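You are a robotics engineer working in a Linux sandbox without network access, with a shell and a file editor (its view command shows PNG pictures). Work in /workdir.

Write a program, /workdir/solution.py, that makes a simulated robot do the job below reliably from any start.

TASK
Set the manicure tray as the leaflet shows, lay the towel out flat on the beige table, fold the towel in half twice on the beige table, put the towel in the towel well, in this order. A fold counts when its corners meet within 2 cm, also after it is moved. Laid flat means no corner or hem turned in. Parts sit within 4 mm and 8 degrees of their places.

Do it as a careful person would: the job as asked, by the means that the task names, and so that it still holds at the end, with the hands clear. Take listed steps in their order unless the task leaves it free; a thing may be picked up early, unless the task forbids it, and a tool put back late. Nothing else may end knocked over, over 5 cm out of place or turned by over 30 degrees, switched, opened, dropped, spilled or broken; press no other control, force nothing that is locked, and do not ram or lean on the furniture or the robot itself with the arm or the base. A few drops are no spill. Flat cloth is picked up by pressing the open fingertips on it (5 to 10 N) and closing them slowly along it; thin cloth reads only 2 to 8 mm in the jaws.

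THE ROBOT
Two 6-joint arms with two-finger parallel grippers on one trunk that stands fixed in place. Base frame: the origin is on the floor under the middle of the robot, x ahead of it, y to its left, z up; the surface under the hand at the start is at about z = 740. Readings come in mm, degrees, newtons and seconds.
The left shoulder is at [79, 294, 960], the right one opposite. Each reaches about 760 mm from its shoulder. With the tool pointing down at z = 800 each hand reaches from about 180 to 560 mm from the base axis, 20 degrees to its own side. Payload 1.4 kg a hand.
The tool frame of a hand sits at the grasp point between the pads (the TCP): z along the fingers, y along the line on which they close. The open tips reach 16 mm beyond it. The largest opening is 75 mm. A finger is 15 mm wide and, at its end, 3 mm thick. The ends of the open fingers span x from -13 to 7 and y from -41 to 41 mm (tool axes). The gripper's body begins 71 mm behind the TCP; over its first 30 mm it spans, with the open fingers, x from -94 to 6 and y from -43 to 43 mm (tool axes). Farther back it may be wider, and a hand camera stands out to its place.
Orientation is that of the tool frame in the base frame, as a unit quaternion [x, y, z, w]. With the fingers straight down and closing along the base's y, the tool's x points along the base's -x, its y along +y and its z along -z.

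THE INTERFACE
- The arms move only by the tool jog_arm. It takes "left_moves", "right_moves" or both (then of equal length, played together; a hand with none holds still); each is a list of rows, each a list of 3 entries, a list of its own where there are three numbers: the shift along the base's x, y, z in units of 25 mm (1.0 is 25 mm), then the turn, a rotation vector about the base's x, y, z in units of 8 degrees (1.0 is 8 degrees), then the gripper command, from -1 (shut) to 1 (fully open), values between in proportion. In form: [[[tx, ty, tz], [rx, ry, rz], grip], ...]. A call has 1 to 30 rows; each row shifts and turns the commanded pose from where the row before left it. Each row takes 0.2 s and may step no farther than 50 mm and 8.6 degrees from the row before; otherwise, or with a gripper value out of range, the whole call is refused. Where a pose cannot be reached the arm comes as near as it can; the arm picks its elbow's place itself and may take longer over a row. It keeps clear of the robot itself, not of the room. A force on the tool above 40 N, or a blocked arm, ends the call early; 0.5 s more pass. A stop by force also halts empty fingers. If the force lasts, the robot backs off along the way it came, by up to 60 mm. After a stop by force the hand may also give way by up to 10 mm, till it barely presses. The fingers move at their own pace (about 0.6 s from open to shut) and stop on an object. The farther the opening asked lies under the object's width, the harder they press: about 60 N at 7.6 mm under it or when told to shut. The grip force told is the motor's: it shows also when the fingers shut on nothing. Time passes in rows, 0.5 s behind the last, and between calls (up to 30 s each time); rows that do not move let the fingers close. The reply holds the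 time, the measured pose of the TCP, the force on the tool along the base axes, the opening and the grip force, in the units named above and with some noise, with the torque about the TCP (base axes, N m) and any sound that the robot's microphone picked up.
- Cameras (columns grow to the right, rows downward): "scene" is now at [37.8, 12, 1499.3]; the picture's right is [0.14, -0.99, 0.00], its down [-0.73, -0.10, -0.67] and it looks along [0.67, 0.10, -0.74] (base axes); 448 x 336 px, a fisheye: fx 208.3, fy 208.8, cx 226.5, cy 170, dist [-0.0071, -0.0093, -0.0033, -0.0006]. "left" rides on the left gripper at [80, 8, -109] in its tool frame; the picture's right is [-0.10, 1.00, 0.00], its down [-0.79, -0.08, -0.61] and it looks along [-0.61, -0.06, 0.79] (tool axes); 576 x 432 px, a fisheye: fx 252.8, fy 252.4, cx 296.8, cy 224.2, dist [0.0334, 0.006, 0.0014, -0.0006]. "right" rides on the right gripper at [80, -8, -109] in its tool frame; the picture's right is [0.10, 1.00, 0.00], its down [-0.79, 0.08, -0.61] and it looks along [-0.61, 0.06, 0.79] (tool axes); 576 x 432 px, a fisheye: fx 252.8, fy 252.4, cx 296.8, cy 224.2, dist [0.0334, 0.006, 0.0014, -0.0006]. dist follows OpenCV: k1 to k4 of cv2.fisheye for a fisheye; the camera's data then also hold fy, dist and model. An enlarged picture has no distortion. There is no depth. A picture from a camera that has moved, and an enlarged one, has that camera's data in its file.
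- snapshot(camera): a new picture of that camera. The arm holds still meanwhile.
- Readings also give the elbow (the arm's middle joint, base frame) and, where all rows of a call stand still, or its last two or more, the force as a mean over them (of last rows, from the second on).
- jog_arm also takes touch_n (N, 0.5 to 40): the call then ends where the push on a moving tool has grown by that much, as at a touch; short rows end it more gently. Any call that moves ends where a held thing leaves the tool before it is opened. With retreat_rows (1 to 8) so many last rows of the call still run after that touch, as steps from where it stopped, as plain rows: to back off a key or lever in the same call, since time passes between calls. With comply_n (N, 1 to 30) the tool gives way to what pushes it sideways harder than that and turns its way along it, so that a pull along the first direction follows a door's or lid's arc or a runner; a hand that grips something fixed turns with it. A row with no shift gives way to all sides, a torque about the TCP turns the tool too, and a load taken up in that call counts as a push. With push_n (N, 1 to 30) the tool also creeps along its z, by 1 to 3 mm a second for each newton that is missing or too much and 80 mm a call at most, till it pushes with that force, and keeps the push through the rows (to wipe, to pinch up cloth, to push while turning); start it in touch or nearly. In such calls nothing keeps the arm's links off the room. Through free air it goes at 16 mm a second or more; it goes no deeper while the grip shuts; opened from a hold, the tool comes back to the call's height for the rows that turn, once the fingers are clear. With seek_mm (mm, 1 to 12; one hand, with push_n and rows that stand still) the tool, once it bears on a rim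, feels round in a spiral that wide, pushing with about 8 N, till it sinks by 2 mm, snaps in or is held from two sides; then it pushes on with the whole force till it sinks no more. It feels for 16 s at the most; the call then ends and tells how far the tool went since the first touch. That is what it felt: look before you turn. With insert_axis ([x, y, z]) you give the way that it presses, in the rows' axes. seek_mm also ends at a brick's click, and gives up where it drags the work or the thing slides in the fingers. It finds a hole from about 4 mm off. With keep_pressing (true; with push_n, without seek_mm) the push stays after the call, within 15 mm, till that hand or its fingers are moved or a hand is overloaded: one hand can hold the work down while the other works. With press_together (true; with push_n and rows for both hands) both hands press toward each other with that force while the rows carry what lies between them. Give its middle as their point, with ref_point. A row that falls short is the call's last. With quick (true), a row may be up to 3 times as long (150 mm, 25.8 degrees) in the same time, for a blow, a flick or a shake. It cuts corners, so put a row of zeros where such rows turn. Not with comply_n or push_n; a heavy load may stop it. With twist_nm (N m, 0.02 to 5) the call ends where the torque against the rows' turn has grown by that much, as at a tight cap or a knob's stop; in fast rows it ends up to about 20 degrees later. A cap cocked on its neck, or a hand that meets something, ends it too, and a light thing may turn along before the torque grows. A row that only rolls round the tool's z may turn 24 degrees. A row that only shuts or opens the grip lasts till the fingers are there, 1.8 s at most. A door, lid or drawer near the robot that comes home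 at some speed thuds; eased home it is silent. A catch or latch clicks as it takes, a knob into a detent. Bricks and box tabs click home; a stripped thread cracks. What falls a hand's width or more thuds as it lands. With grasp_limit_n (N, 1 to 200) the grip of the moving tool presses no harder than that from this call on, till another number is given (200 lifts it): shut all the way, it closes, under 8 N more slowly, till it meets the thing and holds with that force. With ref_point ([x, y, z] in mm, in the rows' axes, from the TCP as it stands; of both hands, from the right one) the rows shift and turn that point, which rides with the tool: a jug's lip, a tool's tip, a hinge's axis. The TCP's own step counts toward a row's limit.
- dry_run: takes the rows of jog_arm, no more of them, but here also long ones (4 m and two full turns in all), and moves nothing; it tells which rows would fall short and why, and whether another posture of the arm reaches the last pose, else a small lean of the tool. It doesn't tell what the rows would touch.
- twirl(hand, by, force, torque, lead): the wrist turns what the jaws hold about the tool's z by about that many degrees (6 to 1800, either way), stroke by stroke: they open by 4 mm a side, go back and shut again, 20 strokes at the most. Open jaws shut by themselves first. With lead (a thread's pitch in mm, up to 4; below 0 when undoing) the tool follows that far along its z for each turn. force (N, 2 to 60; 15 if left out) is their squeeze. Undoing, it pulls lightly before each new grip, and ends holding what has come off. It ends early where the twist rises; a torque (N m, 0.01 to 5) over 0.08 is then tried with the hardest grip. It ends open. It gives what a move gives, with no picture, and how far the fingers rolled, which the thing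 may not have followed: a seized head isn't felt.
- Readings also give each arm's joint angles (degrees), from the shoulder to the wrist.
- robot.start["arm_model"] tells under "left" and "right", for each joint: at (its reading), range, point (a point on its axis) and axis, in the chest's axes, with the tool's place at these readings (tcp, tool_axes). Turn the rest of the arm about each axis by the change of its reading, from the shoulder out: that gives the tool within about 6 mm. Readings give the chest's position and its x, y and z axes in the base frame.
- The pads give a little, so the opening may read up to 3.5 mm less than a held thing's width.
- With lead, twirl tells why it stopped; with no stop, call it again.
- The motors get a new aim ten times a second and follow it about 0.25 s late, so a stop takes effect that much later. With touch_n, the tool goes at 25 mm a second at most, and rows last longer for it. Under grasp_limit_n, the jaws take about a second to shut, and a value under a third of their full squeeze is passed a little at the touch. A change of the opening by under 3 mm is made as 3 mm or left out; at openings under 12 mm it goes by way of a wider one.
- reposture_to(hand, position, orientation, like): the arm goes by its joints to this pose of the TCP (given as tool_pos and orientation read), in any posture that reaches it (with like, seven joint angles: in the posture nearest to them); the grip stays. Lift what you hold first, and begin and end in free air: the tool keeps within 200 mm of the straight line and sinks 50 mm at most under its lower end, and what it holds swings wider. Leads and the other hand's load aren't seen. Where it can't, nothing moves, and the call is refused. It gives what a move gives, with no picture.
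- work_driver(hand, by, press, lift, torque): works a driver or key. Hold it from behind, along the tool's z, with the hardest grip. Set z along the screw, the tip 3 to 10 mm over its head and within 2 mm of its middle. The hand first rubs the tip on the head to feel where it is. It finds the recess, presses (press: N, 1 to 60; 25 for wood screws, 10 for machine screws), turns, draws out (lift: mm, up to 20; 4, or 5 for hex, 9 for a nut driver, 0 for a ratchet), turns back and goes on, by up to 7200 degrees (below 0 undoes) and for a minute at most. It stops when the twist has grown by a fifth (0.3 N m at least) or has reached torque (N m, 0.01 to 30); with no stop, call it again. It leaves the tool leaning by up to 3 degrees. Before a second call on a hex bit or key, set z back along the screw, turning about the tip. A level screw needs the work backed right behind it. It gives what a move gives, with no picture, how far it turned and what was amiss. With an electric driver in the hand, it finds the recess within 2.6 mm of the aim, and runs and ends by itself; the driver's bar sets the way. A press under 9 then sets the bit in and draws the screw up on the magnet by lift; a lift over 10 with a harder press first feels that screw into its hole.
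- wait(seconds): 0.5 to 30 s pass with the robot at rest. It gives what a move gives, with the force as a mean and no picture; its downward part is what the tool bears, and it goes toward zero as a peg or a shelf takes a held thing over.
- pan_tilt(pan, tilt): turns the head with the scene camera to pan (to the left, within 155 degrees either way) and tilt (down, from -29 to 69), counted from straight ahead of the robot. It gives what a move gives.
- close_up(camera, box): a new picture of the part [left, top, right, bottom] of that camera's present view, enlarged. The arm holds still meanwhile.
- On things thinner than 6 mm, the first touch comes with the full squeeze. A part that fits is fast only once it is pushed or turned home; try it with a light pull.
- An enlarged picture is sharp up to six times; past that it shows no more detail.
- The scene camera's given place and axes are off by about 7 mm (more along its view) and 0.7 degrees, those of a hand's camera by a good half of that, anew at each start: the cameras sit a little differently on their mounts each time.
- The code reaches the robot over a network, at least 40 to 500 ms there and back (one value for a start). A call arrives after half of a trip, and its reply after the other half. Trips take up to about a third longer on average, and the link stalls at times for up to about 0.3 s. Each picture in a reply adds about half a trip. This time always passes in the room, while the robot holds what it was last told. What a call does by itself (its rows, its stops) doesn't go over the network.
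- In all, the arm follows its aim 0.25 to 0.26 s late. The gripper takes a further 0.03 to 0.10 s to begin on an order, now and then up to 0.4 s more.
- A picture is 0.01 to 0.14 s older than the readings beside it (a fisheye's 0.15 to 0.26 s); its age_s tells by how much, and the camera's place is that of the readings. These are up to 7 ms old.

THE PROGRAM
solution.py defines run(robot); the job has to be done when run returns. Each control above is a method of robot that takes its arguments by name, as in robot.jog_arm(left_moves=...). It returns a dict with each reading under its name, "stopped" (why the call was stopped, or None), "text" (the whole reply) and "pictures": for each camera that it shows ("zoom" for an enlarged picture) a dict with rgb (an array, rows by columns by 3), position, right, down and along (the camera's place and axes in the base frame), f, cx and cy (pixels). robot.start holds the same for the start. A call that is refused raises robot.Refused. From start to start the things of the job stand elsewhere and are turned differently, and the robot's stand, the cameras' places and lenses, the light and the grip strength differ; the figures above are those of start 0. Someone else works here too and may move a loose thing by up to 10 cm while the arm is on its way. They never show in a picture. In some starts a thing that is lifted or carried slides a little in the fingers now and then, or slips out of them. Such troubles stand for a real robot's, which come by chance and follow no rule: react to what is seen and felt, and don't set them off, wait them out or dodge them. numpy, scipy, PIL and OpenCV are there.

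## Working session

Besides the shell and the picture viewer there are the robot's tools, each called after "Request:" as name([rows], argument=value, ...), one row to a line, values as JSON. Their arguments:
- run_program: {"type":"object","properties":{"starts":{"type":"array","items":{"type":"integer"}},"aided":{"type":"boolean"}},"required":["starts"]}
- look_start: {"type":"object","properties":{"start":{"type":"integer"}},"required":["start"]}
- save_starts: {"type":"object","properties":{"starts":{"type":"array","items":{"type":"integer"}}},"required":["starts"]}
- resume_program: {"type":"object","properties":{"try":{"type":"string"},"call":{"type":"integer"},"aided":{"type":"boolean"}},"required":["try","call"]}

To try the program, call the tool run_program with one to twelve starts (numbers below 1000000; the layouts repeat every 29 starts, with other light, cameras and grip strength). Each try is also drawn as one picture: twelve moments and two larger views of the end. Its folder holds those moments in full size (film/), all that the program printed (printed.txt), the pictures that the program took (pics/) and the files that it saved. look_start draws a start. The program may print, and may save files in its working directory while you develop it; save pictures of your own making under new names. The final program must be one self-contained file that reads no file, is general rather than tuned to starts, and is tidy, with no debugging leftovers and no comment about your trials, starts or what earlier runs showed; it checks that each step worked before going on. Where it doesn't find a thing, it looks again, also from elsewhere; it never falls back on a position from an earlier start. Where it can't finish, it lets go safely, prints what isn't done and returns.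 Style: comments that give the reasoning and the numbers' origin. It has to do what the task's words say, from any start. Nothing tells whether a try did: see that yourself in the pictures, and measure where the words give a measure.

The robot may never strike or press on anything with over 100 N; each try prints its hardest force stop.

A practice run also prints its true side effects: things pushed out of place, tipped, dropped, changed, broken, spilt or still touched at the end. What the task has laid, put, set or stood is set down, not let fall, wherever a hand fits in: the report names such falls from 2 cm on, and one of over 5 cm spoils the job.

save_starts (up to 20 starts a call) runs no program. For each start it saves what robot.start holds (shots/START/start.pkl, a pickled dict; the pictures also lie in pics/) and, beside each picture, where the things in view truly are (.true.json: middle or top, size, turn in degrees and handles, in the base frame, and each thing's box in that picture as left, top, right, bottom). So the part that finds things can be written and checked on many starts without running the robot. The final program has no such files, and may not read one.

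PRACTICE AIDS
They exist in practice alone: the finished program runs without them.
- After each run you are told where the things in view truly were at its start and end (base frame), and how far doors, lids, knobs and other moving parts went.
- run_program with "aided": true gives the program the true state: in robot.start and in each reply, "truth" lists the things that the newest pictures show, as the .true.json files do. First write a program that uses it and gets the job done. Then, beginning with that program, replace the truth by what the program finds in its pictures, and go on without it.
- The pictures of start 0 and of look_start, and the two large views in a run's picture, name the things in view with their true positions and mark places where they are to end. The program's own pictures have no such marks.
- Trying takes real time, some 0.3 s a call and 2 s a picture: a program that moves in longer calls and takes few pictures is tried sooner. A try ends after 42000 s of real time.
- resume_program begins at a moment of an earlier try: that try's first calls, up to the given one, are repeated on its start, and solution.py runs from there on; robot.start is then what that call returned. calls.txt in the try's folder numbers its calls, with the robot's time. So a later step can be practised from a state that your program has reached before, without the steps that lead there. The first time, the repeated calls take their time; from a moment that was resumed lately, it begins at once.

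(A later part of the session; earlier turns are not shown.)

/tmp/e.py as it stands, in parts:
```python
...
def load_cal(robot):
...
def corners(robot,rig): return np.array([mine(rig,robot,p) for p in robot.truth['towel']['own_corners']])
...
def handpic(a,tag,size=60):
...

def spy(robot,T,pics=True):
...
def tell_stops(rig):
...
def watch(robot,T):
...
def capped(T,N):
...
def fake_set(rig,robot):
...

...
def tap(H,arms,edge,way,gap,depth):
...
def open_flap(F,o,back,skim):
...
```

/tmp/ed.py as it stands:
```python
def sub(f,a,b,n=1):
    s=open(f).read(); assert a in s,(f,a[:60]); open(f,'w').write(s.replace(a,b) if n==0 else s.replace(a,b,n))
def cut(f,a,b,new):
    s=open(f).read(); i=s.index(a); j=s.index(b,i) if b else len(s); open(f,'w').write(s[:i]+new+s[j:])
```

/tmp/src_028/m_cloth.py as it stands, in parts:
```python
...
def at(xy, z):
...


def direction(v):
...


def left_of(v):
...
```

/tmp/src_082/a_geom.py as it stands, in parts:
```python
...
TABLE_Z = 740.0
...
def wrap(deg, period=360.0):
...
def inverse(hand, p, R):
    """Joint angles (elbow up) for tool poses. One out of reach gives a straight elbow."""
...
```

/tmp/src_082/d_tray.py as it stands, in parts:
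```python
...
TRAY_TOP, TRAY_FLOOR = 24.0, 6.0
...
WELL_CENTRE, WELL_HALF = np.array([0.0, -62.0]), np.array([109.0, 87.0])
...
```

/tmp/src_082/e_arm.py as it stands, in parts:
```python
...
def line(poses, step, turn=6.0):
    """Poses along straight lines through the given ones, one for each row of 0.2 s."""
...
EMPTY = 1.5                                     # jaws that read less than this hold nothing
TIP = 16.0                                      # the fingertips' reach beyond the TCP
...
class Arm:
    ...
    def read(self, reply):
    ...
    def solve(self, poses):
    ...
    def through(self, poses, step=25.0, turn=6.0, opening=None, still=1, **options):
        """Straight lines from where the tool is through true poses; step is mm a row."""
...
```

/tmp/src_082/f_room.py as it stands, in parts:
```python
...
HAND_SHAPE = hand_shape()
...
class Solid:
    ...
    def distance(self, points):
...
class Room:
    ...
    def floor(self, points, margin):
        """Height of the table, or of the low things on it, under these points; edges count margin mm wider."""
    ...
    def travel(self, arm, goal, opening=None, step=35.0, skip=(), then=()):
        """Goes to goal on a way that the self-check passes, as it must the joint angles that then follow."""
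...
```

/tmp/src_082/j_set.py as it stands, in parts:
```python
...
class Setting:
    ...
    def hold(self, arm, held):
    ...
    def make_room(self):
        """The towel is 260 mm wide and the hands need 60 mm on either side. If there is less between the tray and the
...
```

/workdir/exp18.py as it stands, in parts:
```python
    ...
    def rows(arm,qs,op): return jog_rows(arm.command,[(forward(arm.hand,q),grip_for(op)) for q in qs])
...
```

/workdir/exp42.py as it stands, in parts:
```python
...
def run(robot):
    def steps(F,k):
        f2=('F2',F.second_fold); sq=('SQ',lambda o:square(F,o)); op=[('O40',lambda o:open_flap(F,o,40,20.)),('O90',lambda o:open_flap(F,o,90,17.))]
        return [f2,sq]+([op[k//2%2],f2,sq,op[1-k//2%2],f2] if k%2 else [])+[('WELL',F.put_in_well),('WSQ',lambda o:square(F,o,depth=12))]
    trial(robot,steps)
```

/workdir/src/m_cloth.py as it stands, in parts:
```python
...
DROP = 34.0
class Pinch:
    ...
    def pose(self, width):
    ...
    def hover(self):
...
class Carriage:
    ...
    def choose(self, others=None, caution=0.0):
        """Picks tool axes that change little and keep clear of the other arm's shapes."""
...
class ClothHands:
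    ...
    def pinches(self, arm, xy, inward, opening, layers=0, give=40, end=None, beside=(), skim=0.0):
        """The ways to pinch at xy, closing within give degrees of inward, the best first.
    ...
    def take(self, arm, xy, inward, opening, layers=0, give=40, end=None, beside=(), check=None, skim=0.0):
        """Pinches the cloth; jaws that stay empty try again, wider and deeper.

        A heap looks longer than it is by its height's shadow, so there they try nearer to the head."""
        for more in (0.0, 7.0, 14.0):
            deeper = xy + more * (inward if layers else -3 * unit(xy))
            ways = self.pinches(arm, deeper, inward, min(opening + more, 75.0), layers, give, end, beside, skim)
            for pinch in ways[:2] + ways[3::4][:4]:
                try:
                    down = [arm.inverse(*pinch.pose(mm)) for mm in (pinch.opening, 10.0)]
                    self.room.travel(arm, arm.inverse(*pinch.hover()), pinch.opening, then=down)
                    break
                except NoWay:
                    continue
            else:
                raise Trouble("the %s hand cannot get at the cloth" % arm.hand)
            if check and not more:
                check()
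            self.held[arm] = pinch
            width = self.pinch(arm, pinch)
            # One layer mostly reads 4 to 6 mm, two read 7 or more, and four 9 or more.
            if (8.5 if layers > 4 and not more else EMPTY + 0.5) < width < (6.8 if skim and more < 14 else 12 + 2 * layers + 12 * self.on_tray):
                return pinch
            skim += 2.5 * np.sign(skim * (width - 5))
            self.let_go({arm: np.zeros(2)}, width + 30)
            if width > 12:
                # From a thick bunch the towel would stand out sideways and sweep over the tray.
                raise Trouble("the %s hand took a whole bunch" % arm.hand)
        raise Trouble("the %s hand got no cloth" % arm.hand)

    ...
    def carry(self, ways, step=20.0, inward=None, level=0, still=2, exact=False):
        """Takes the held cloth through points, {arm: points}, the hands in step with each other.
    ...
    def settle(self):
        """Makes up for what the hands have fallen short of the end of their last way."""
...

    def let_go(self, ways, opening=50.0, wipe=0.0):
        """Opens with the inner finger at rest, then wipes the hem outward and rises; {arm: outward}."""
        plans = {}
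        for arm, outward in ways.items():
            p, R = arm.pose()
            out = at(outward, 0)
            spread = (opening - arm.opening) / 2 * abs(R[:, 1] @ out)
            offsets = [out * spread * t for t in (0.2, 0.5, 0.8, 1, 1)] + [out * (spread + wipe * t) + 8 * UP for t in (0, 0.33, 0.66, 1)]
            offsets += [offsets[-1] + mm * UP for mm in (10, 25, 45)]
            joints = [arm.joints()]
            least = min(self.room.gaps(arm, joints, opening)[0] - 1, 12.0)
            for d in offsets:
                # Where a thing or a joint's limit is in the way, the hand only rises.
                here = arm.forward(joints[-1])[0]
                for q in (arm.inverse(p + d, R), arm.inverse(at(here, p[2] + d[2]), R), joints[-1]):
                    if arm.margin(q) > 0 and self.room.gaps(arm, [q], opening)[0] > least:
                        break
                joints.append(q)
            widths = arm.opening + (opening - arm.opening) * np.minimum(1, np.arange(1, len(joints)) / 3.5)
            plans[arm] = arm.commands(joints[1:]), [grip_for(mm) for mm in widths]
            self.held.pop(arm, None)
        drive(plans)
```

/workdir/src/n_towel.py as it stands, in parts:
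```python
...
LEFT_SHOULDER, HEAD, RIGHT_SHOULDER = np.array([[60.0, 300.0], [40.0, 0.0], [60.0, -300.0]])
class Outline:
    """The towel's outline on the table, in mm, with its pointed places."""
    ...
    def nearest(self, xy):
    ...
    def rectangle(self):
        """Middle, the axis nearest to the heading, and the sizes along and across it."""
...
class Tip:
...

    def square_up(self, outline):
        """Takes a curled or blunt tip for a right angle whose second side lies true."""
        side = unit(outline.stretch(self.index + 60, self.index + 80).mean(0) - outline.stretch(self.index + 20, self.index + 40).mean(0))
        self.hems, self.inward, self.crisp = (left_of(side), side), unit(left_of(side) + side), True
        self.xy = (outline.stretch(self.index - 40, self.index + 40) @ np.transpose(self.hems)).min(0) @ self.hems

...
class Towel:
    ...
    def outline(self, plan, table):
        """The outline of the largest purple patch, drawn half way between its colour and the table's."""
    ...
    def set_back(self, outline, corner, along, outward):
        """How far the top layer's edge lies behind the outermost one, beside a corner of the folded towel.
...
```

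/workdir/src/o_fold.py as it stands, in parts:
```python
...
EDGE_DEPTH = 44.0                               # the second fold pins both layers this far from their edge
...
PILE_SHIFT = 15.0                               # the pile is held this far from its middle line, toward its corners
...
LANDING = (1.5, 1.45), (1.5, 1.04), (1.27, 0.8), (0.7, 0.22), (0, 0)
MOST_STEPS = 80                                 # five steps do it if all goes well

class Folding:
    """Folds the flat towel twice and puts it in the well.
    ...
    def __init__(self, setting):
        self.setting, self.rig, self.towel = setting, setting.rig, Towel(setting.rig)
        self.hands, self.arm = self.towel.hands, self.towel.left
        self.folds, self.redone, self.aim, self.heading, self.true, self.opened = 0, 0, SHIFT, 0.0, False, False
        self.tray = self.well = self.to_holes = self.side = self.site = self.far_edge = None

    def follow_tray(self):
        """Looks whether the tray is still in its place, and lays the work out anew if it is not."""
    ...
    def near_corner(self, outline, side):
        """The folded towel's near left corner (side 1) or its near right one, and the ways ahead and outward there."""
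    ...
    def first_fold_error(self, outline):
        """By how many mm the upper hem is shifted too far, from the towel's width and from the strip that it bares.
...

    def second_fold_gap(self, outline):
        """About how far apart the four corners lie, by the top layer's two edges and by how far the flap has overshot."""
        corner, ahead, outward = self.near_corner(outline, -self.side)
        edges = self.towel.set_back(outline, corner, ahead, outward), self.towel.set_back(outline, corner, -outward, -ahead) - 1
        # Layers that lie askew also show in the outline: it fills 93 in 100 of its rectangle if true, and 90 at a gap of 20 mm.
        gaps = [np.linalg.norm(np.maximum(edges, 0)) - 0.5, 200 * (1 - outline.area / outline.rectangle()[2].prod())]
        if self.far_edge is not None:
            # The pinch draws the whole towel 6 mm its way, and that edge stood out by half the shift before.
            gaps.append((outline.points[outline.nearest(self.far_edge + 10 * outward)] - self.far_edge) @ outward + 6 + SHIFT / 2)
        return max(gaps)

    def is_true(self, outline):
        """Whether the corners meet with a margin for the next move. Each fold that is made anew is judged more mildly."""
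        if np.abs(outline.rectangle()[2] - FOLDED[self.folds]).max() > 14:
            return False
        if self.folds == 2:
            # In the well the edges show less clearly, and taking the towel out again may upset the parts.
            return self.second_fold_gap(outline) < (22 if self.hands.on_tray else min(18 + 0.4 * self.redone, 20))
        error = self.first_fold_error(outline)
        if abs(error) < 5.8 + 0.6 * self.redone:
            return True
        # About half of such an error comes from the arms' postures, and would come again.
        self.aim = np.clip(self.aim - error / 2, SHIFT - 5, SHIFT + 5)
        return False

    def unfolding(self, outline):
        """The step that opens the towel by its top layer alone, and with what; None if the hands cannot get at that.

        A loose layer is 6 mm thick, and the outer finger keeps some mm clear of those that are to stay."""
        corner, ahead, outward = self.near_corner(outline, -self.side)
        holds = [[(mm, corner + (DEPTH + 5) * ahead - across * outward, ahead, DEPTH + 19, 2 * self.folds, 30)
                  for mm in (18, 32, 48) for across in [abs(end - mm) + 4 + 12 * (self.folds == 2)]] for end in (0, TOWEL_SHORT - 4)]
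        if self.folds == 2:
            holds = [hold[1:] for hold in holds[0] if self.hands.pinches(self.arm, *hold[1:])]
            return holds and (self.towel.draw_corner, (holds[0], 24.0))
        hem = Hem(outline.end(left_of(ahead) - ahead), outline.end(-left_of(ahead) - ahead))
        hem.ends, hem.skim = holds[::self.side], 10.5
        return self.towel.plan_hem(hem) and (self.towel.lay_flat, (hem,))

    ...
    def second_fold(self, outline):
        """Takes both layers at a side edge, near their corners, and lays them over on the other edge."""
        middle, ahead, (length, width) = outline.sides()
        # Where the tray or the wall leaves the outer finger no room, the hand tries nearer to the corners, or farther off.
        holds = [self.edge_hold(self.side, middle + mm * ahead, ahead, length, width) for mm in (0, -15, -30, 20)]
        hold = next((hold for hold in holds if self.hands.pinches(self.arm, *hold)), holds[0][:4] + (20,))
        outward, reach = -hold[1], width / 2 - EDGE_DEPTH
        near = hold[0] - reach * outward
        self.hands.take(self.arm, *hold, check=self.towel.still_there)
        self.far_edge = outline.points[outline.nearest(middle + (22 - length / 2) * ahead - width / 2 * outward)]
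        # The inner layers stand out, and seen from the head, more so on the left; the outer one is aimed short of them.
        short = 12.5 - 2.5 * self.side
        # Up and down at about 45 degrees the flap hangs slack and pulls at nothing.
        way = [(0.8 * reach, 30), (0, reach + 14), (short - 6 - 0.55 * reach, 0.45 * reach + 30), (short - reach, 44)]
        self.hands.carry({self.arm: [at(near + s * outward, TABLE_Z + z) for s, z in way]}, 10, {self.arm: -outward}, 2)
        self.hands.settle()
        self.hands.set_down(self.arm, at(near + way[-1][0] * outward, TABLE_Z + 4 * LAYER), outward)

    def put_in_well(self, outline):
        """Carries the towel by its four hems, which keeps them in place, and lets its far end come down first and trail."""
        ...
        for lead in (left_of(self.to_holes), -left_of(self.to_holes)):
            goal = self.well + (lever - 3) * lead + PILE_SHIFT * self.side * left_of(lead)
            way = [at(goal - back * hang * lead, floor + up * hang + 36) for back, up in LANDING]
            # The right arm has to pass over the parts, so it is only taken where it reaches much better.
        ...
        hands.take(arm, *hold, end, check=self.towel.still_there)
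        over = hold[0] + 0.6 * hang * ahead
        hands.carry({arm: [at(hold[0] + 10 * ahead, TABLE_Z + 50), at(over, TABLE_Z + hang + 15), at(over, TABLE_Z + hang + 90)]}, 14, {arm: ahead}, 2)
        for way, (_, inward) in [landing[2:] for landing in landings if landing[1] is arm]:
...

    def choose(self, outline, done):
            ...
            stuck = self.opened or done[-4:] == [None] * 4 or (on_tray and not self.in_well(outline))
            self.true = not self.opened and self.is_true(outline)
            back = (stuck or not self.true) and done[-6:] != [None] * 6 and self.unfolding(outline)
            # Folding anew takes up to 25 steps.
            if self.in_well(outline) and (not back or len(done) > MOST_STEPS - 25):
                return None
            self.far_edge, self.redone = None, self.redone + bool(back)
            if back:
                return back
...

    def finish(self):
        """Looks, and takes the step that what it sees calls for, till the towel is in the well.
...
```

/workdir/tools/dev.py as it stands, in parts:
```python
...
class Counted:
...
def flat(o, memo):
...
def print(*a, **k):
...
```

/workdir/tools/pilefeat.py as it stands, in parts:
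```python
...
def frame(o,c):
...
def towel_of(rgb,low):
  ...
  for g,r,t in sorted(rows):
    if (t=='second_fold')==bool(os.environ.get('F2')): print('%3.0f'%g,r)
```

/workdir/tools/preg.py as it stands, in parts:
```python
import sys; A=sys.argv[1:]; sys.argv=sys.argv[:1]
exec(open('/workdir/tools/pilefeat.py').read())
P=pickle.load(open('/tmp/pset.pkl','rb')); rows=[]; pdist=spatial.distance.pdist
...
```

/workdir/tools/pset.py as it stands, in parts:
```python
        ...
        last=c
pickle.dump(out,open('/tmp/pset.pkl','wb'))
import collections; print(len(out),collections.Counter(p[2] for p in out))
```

View /workdir/v/m.png

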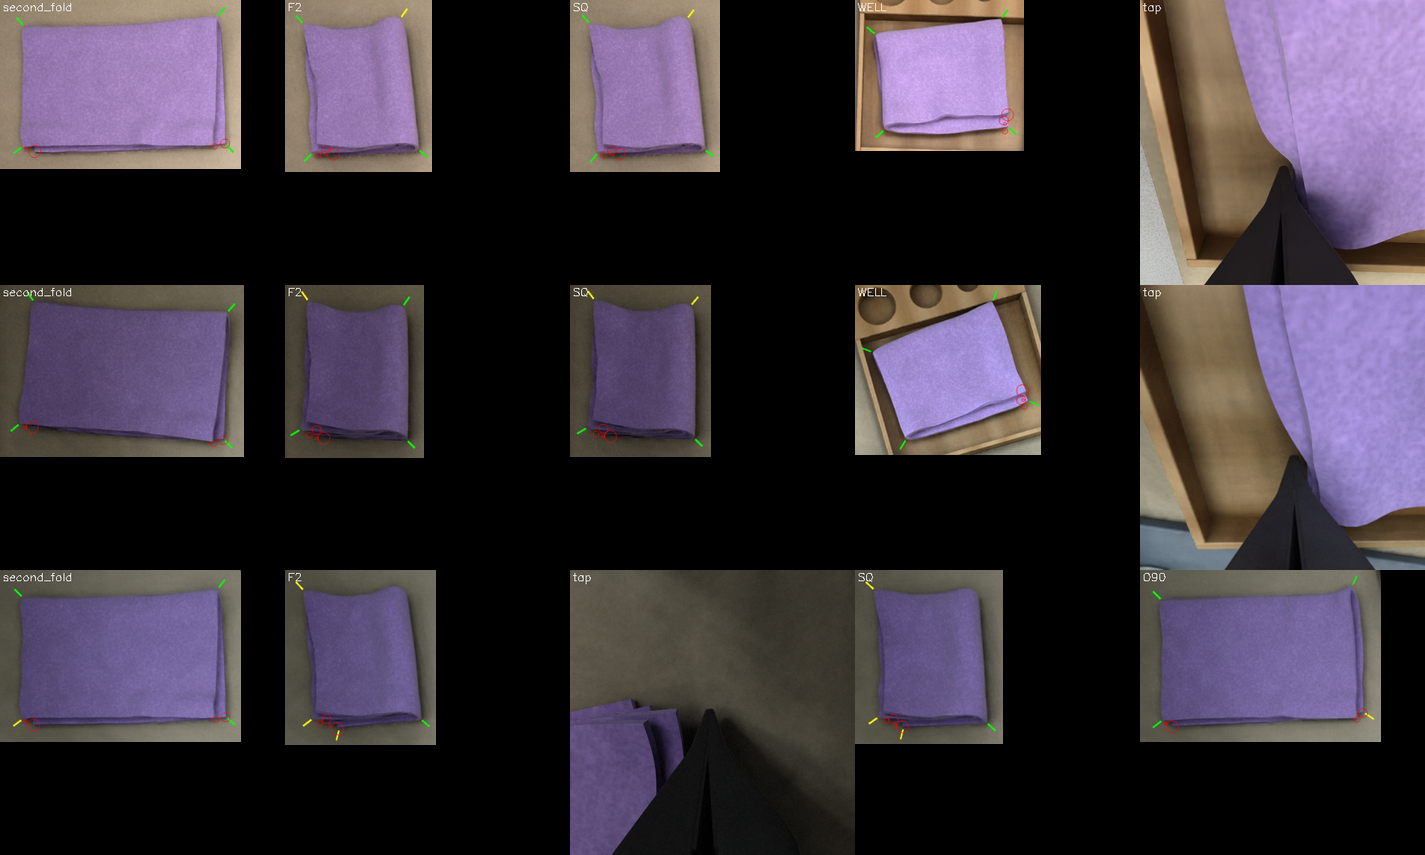

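```bash
cd /workdir && python tools/pset.py >/dev/null; cat > tools/pj.py <<'E'
import sys; A=sys.argv[1:]; sys.argv=sys.argv[:1]
exec(open('/workdir/tools/pilefeat.py').read())
P=pickle.load(open('/tmp/pset.pkl','rb')); rows=[]
for d,k,t,rgb,low,pts,c in P:
    o=Outline(pts); m,a,w,L,W=frame(o,c); T=towel_of(rgb,low); corner=m-L/2*a+W/2*w
    try: s=T.set_back(o,corner,a,w),T.set_back(o,corner,-w,-a)-1
    except Exception: s=(99,99)
    well=t=='put_in_well' or t[0]=='W'
    if int(d[:3])>=int(A[0]) and (well or t in('second_fold','F2','SQ','square_up')): rows.append((spatial.distance.pdist(c[:,:2]).max(),np.linalg.norm(np.maximum(s,0))-.5,200*(1-o.area/L/W),L,W,c[:,2].min()>746.5,(m-HEAD)@w/750,(m-HEAD)@a/750))
R=np.array(rows,float)
import matplotlib; matplotlib.use('Agg'); import matplotlib.pyplot as plt
f,ax=plt.subplots(2,4,figsize=(15,7))
for well in (0,1):
    S=R[(R[:,5]==well)&(R[:,0]<40)]
    for k,n in ((1,'setback'),(2,'fill'),(3,'L'),(4,'W')): ax[well,k-1].scatter(S[:,k],S[:,0],c=S[:,6 if k!=3 else 7],s=12,cmap='jet',vmin=-.6,vmax=.6); ax[well,k-1].set_title(n); ax[well,k-1].axhline(20)
plt.tight_layout(); plt.savefig('v/m.png',dpi=90)
E
python tools/pj.py 68
```

```text
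Traceback (most recent call last):
  File "/workdir/tools/pj.py", line 11, in <module>
    import matplotlib; matplotlib.use('Agg'); import matplotlib.pyplot as plt
    ^^^^^^^^^^^^^^^^^
ModuleNotFoundError: No module named 'matplotlib'
```

View /workdir/v/m.png

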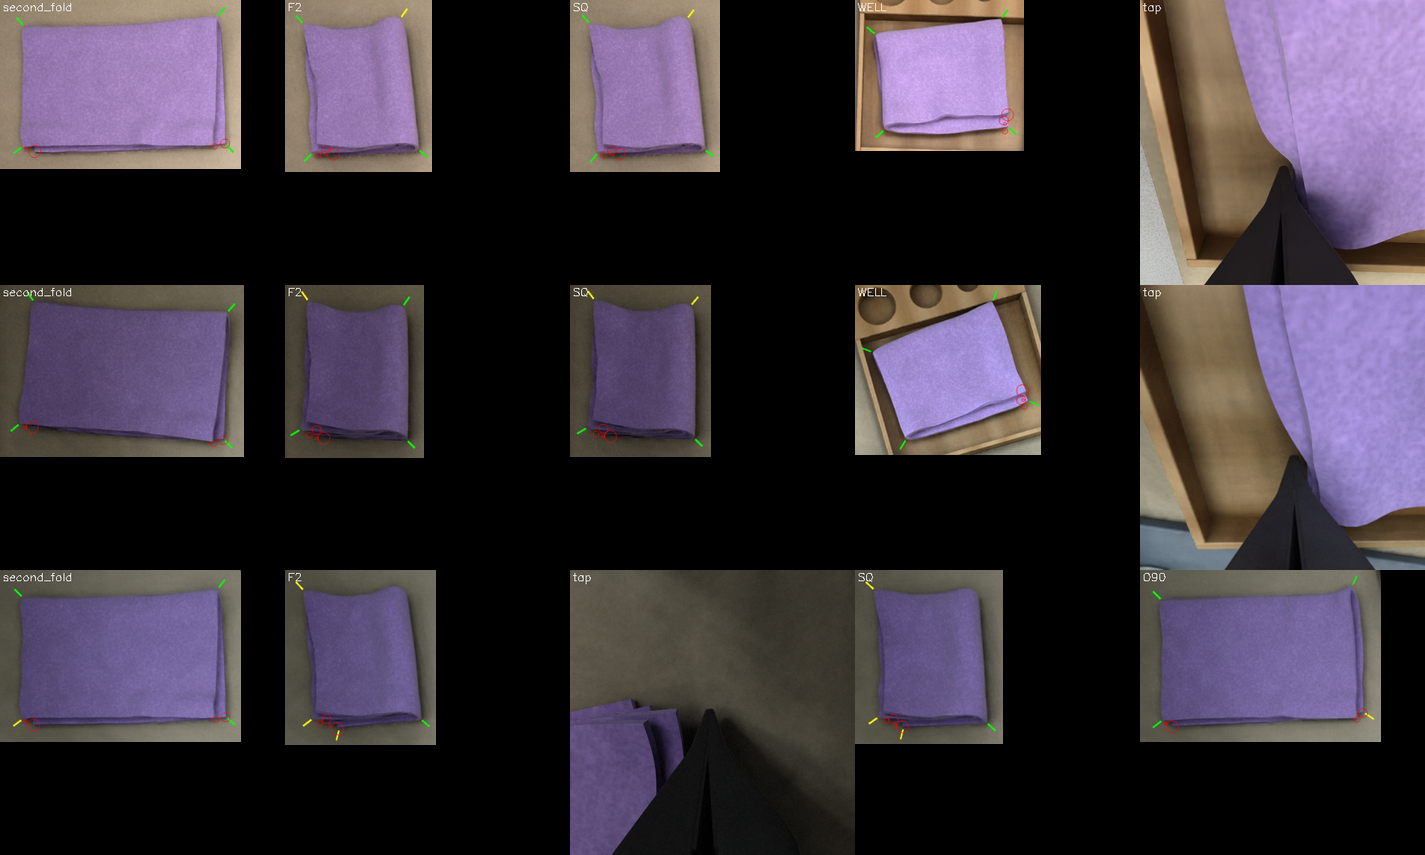

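```bash
cd /workdir && python - <<'E'
import sys; sys.path.insert(0,'/tmp')
from ed import *
cut('tools/pj.py','import matplotlib',None,'''im=np.full((640,1400,3),255,np.uint8)
for well in (0,1):
    S=R[(R[:,5]==well)&(R[:,0]<36)]; Y=lambda g:int(well*320+300-(g-7)*10)
    for k,n,lo in ((1,'setback',0),(2,'fill',0),(3,'L',168),(4,'W',130)):
        X=lambda v:int((k-1)*350+10+np.clip(v-lo,0,32)*10); cv2.line(im,(X(lo),Y(20)),(X(lo+32),Y(20)),(0,0,0)); cv2.putText(im,n,(X(lo),Y(35)),0,.5,(0,0,0))
        for v in range(lo,lo+33,4): cv2.putText(im,str(v),(X(v)-8,Y(6)),0,.35,(0,0,0)); cv2.line(im,(X(v),Y(7)),(X(v),Y(34)),(225,225,225))
        for r in S: p=np.clip(r[6 if k!=3 else 7]/.5,-1,1); cv2.circle(im,(X(r[k]),Y(r[0])),3,(int(max(-p,0)*255),int(160*(1-abs(p))),int(max(p,0)*255)),-1)
cv2.imwrite('v/m.png',im)
''')
E
python tools/pj.py 68
```

```text
(no output)
```

View /workdir/v/m.png

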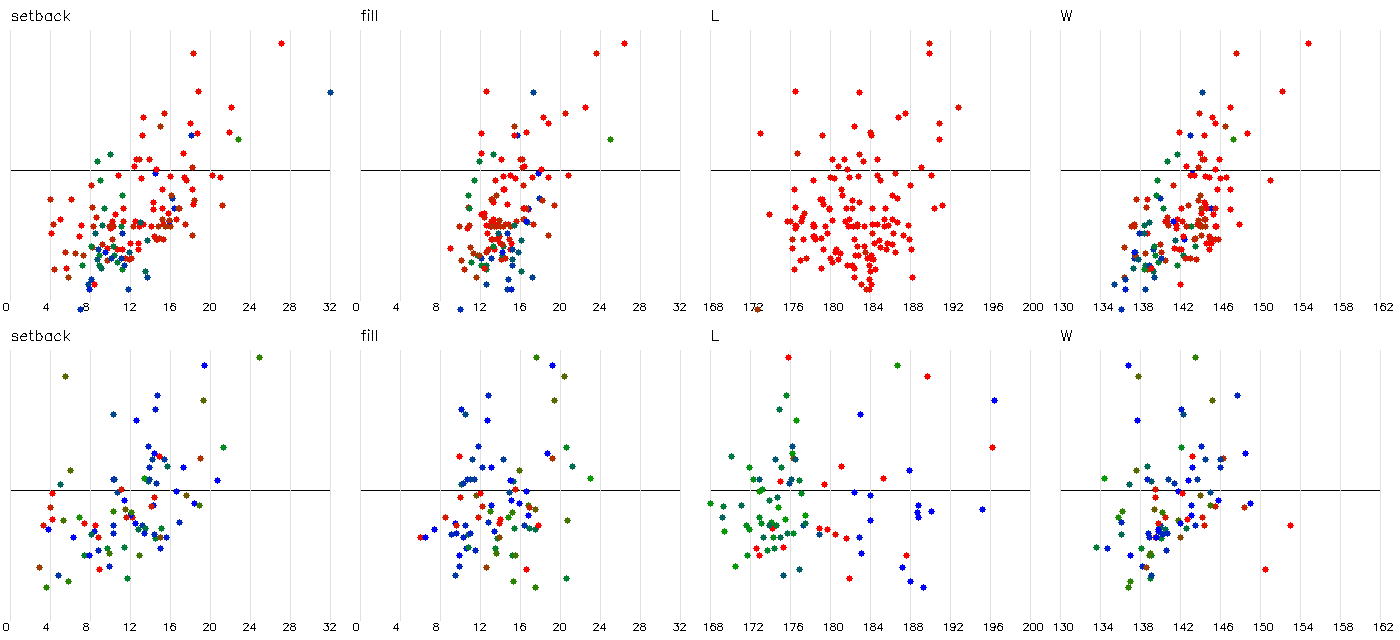

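```bash
cd /workdir && cp -r src /tmp/src_085 && python - <<'E'
import sys; sys.path.insert(0,'/tmp')
from ed import *
f='src/m_cloth.py'
sub(f,'''        for more in (0.0, 7.0, 14.0):
''','''        # One layer mostly reads 4 to 6 mm, two read 7 to 9, and four 9 or more. Each 7 mm of skim leave one lying.
        least, most = (8.5 * (layers > 4), np.inf) if not skim else (6.8, 9.8) if layers - skim // 7 == 2 else (0.0, 6.8)
        for more in (0.0, 7.0, 14.0):
''')
cut(f,'''            # One layer mostly reads 4 to 6 mm, two read 7 or more''','''            self.let_go({arm: np.zeros(2)}, width + 30)''','''            if EMPTY + 0.5 < width < 12 + 2 * layers + 12 * self.on_tray and (least < width < most or more > 7 * bool(skim)):
                return pinch
            skim += bool(skim) * (2.5 if width >= most else -2.5)
''')
sub(f,'''    def let_go(self''','''    def tap(self, edge, way, floor, depth):
        """Shut fingertips come down beside the cloth's edge, just clear of the floor, and go on past it by depth."""
        for run_up in (14, 10, 6, 2):
            taps = [(pinch, arm) for arm in self.rig.arms.values() for pinch in self.pinches(arm, edge - run_up * way, way, 0.0, 0, 50)]
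            for pinch, arm in sorted(taps, key=lambda tap: tap[0].cost)[:60]:
                pinch.floor = floor
                (p, R), (above, _) = pinch.pose(0.0), pinch.hover()
                end = p + at((run_up + depth) * way, 0)
                points = np.array([p, end])[:, None] + HAND_SHAPE[:, :3] @ R.T
                if (points[..., 2] - HAND_SHAPE[:, 3] < self.room.floor(points, 3.0)).any():
                    continue
                with contextlib.suppress(NoWay):
                    self.room.travel(arm, arm.inverse(above, R), 0.0, then=arm.solve([(p, R), (end, R)]))
                    arm.settle(above, R, mm=1.5, tries=2)
                    arm.through([(p, R)], step=8.0)
                    arm.through([(end, R)], step=4.0)
                    # It backs off first, so that it lifts no edge.
                    back = end - at(12 * way, 0)
                    return arm.through([(back, R), (at(back, above[2]), R)], step=8.0)

    def let_go(self''')
f='src/o_fold.py'
sub(f,'''        self.tray = self.well = self.to_holes = self.side = self.site = self.far_edge = None
''','''        self.tray = self.well = self.to_holes = self.side = self.site = None
        self.taps = 0                           # how often the pile has been squared up since it was laid down
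''')
cut(f,'''    def second_fold_gap''','''    def is_true''','''    def second_fold_gap(self, outline):
        """About how far apart the four corners lie, by the top layer's two edges and by the outline."""
        (corner, ahead, outward), sizes = self.near_corner(outline, -self.side), outline.rectangle()[2]
        edges = self.towel.set_back(outline, corner, ahead, outward), self.towel.set_back(outline, corner, -outward, -ahead) - 1
        # A true pile is 138 mm wide and fills 93 in 100 of its rectangle; at a gap of 20 mm, up to 147 mm and 90 in 100.
        return max(np.linalg.norm(np.maximum(edges, 0)) - 0.5, 200 * (1 - outline.area / sizes.prod()), sizes[1] - 127)

''')
sub(f,'''        """The step that opens the towel by its top layer alone, and with what; None if the hands cannot get at that.
''','''        """The step that opens the towel by its flap or its top layer, and with what; None if the hands cannot get at that.
''')
sub(f,'''        if self.folds == 2:
            holds = [hold[1:]''','''        if self.folds == 2:
            flap = corner + 80 * ahead - (EDGE_DEPTH + 10) * outward, -outward, EDGE_DEPTH + 24, 4, 10
            if not self.opened and not self.hands.on_tray and self.hands.pinches(self.arm, *flap):
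                return self.open_flap, (flap,)
            holds = [hold[1:]''')
sub(f,'''        self.far_edge = outline.points[outline.nearest(middle + (22 - length / 2) * ahead - width / 2 * outward)]
''','''        self.taps = 0
''')
sub(f,"short = 12.5 - 2.5 * self.side","short = 11.5 - 3.5 * self.side")
sub(f,'''    def put_in_well(self''','''    def open_flap(self, hold):
        """Undoes the second fold: the hand lays the two upper layers back, and goes 10 mm on to draw them flat."""
        self.opened = True
        self.hands.take(self.arm, *hold, check=self.towel.still_there, skim=14.5)
        way = [at(hold[0] + mm * hold[1], TABLE_Z + z) for mm, z in ((16, 45), (80, 108), (140, 72), (184, DROP))]
        self.hands.carry({self.arm: way}, 12, {self.arm: hold[1]}, 2)
        self.hands.let_go({self.arm: hold[1]})

    def square_up(self, outline):
        """Taps the two edges beside the four corners in turn, as one squares a deck of cards.

        What stands out slides back till the finger meets the other layers; then the whole pile gives way."""
        corner, along, outward = self.near_corner(outline, -self.side)
        if self.taps % 2:
            along, outward = -outward, -along
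        self.taps += 1
        edge = outline.points[outline.nearest(corner + 30 * along + 20 * outward)]
        self.hands.tap(edge, -outward, TABLE_Z + TRAY_FLOOR * self.hands.on_tray, 17.0)

    def put_in_well(self''')
sub(f,'''            goal = self.well + (lever - 3) * lead + PILE_SHIFT * self.side * left_of(lead)
''','''            # The pile is laid 5 mm off the middle, which leaves room for a finger beside its corners.
            goal = self.well + (lever - 5) * lead + (PILE_SHIFT - 5) * self.side * left_of(lead)
''')
sub(f,'''        over = hold[0] + 0.6 * hang * ahead
''','''        self.taps, over = 0, hold[0] + 0.6 * hang * ahead
''')
sub(f,'''            self.true = not self.opened and self.is_true(outline)
''','''            if self.folds == 2 and not stuck and self.taps < (2 if self.second_fold_gap(outline) < 16 else 4):
                return self.square_up, (outline,)
            self.true = not self.opened and self.is_true(outline)
''')
sub(f,"            self.far_edge, self.redone = None, self.redone + bool(back)\n","            self.redone += bool(back)\n")
sub(f,"MOST_STEPS = 80                                 # five steps do it if all goes well","MOST_STEPS = 100                                # nine steps do it if all goes well")
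sub(f,"up to 25 steps","up to 30 steps"); sub(f,"MOST_STEPS - 25","MOST_STEPS - 30")
E
cat > exp43.py <<'E'
def offsets(robot,F,o,B):
    c=corners(robot,F.rig); _,ahead,outward=F.near_corner(o,-F.side); r=((c[[3-B,(B+2)%4,B^1],:2]-c[B,:2])@np.c_[outward,-ahead])
    return 'e %3.0f %3.0f side %s end %s gap %.0f %s'%(*(r[1:].mean(0)-r[0]/2),r[:,0].round().astype(int).tolist(),r[:,1].round().astype(int).tolist(),spatial.distance.pdist(c[:,:2]).max(),o.rectangle()[2].round().astype(int).tolist())
def follow(robot,F,force=0):
    T=F.towel; H=F.hands; choose=F.choose; st=dict(B=0,note='',force=force); tap=H.tap; true=F.is_true
    def choose2(o,done):
        last=getattr(T,'last',None); r=choose(o,done); c=corners(robot,F.rig)
        if F.folds==1: k=np.argsort(c[:,1]*F.side)[:2]; st['B']=k[c[k,2].argmin()]; print('VAR %-6.6s fold1 err %.1f %s'%(last,F.first_fold_error(o),F.true),np.sort(spatial.distance.pdist(c[:,:2]))[:2].round())
        if F.folds==2:
            w=''
            if H.on_tray:
                _,a,out=F.near_corner(o,-F.side); ax=np.c_[left_of(F.to_holes),F.to_holes]; ax=ax*np.sign([-a@ax[:,0],out@ax[:,1]]); q=(o.points-(o.points-HEAD)/40-F.well)@ax
                w='room %s %s skew %.0f'%((WELL_HALF-q.max(0)).round().astype(int),(WELL_HALF+q.min(0)).round().astype(int),math.degrees(math.asin(-a@ax[:,1])))
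            print('VAR %-6.6s'%last,offsets(robot,F,o,st['B']),'j %.0f'%F.second_fold_gap(o),w,st['note'])
        st['note']=''; return r
    def tap2(edge,way,floor,depth):
        st['note']='NOTAP'; saved={a:a.through for a in F.rig.arms.values()}
        for a,g in saved.items():
            def th(poses,a=a,g=g,**k):
                p0=a.pose()[0]; g(poses,**k)
                if k.get('step')==4.0:
                    p,R=a.pose(); st['note']='%s yaw %.0f tilt %.0f from %.0f to %.0f z %.0f'%(a.hand[0],wrap(direction(R[:,1])-direction(way),180),math.degrees(math.acos(min(1,-R[2,2]))),((p0+TIP*R[:,2])[:2]-edge)@way,((p+TIP*R[:,2])[:2]-edge)@way,p[2]-poses[0][0][2]); handpic(a,'tap')
            a.through=th
        try: tap(edge,way,floor,depth)
        finally:
            for a in saved: del a.through
    def true2(o):
        if F.folds==2 and st['force']: st['force']-=1; return False
        return true(o)
    F.choose=choose2; H.tap=tap2; F.is_true=true2
def towel_trial(robot,force,cap):
    robot=Counted(robot); rig=load_cal(robot); tell_stops(rig); S=fake_set(rig,robot)
    try:
        S.make_room(); F=Folding(S); T=F.towel; F.follow_tray(); spy(robot,T,False); watch(robot,T); follow(robot,F,force)
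        print('side',F.side); capped(T,cap)
        F.finish(); print('DONE')
    except (Trouble,SystemError) as e: print('TROUBLE',e)
    except Exception:
        import traceback; print('EXC',traceback.format_exc()[-700:])
def run(robot):
    k=int(robot.start['left_tool_pos'][0]*10)%4
    towel_trial(robot,int(k==3),16+5*(k==3))
E
cat > vv.sh <<'E'
cd /workdir; b=${1:-$(ls runs | tail -1 | cut -c1-3)}; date; for d in runs/${b}_*; do echo "== ${d#*start} $(grep -E '^side' $d/log.txt): $(grep -E ' call [0-9]+ t [0-9]+ \[\[' $d/log.txt | awk '{printf "%.6s ", $1}')"; grep -E '^VAR|TROUBLE|EXC|STOP|^Towel|L 4 op' $d/log.txt | sed 's/^VAR //; s/, / /g' | cut -c1-170; done
E
chmod +x vv.sh; ./b.sh exp43.py
```

```text
(no output)
```

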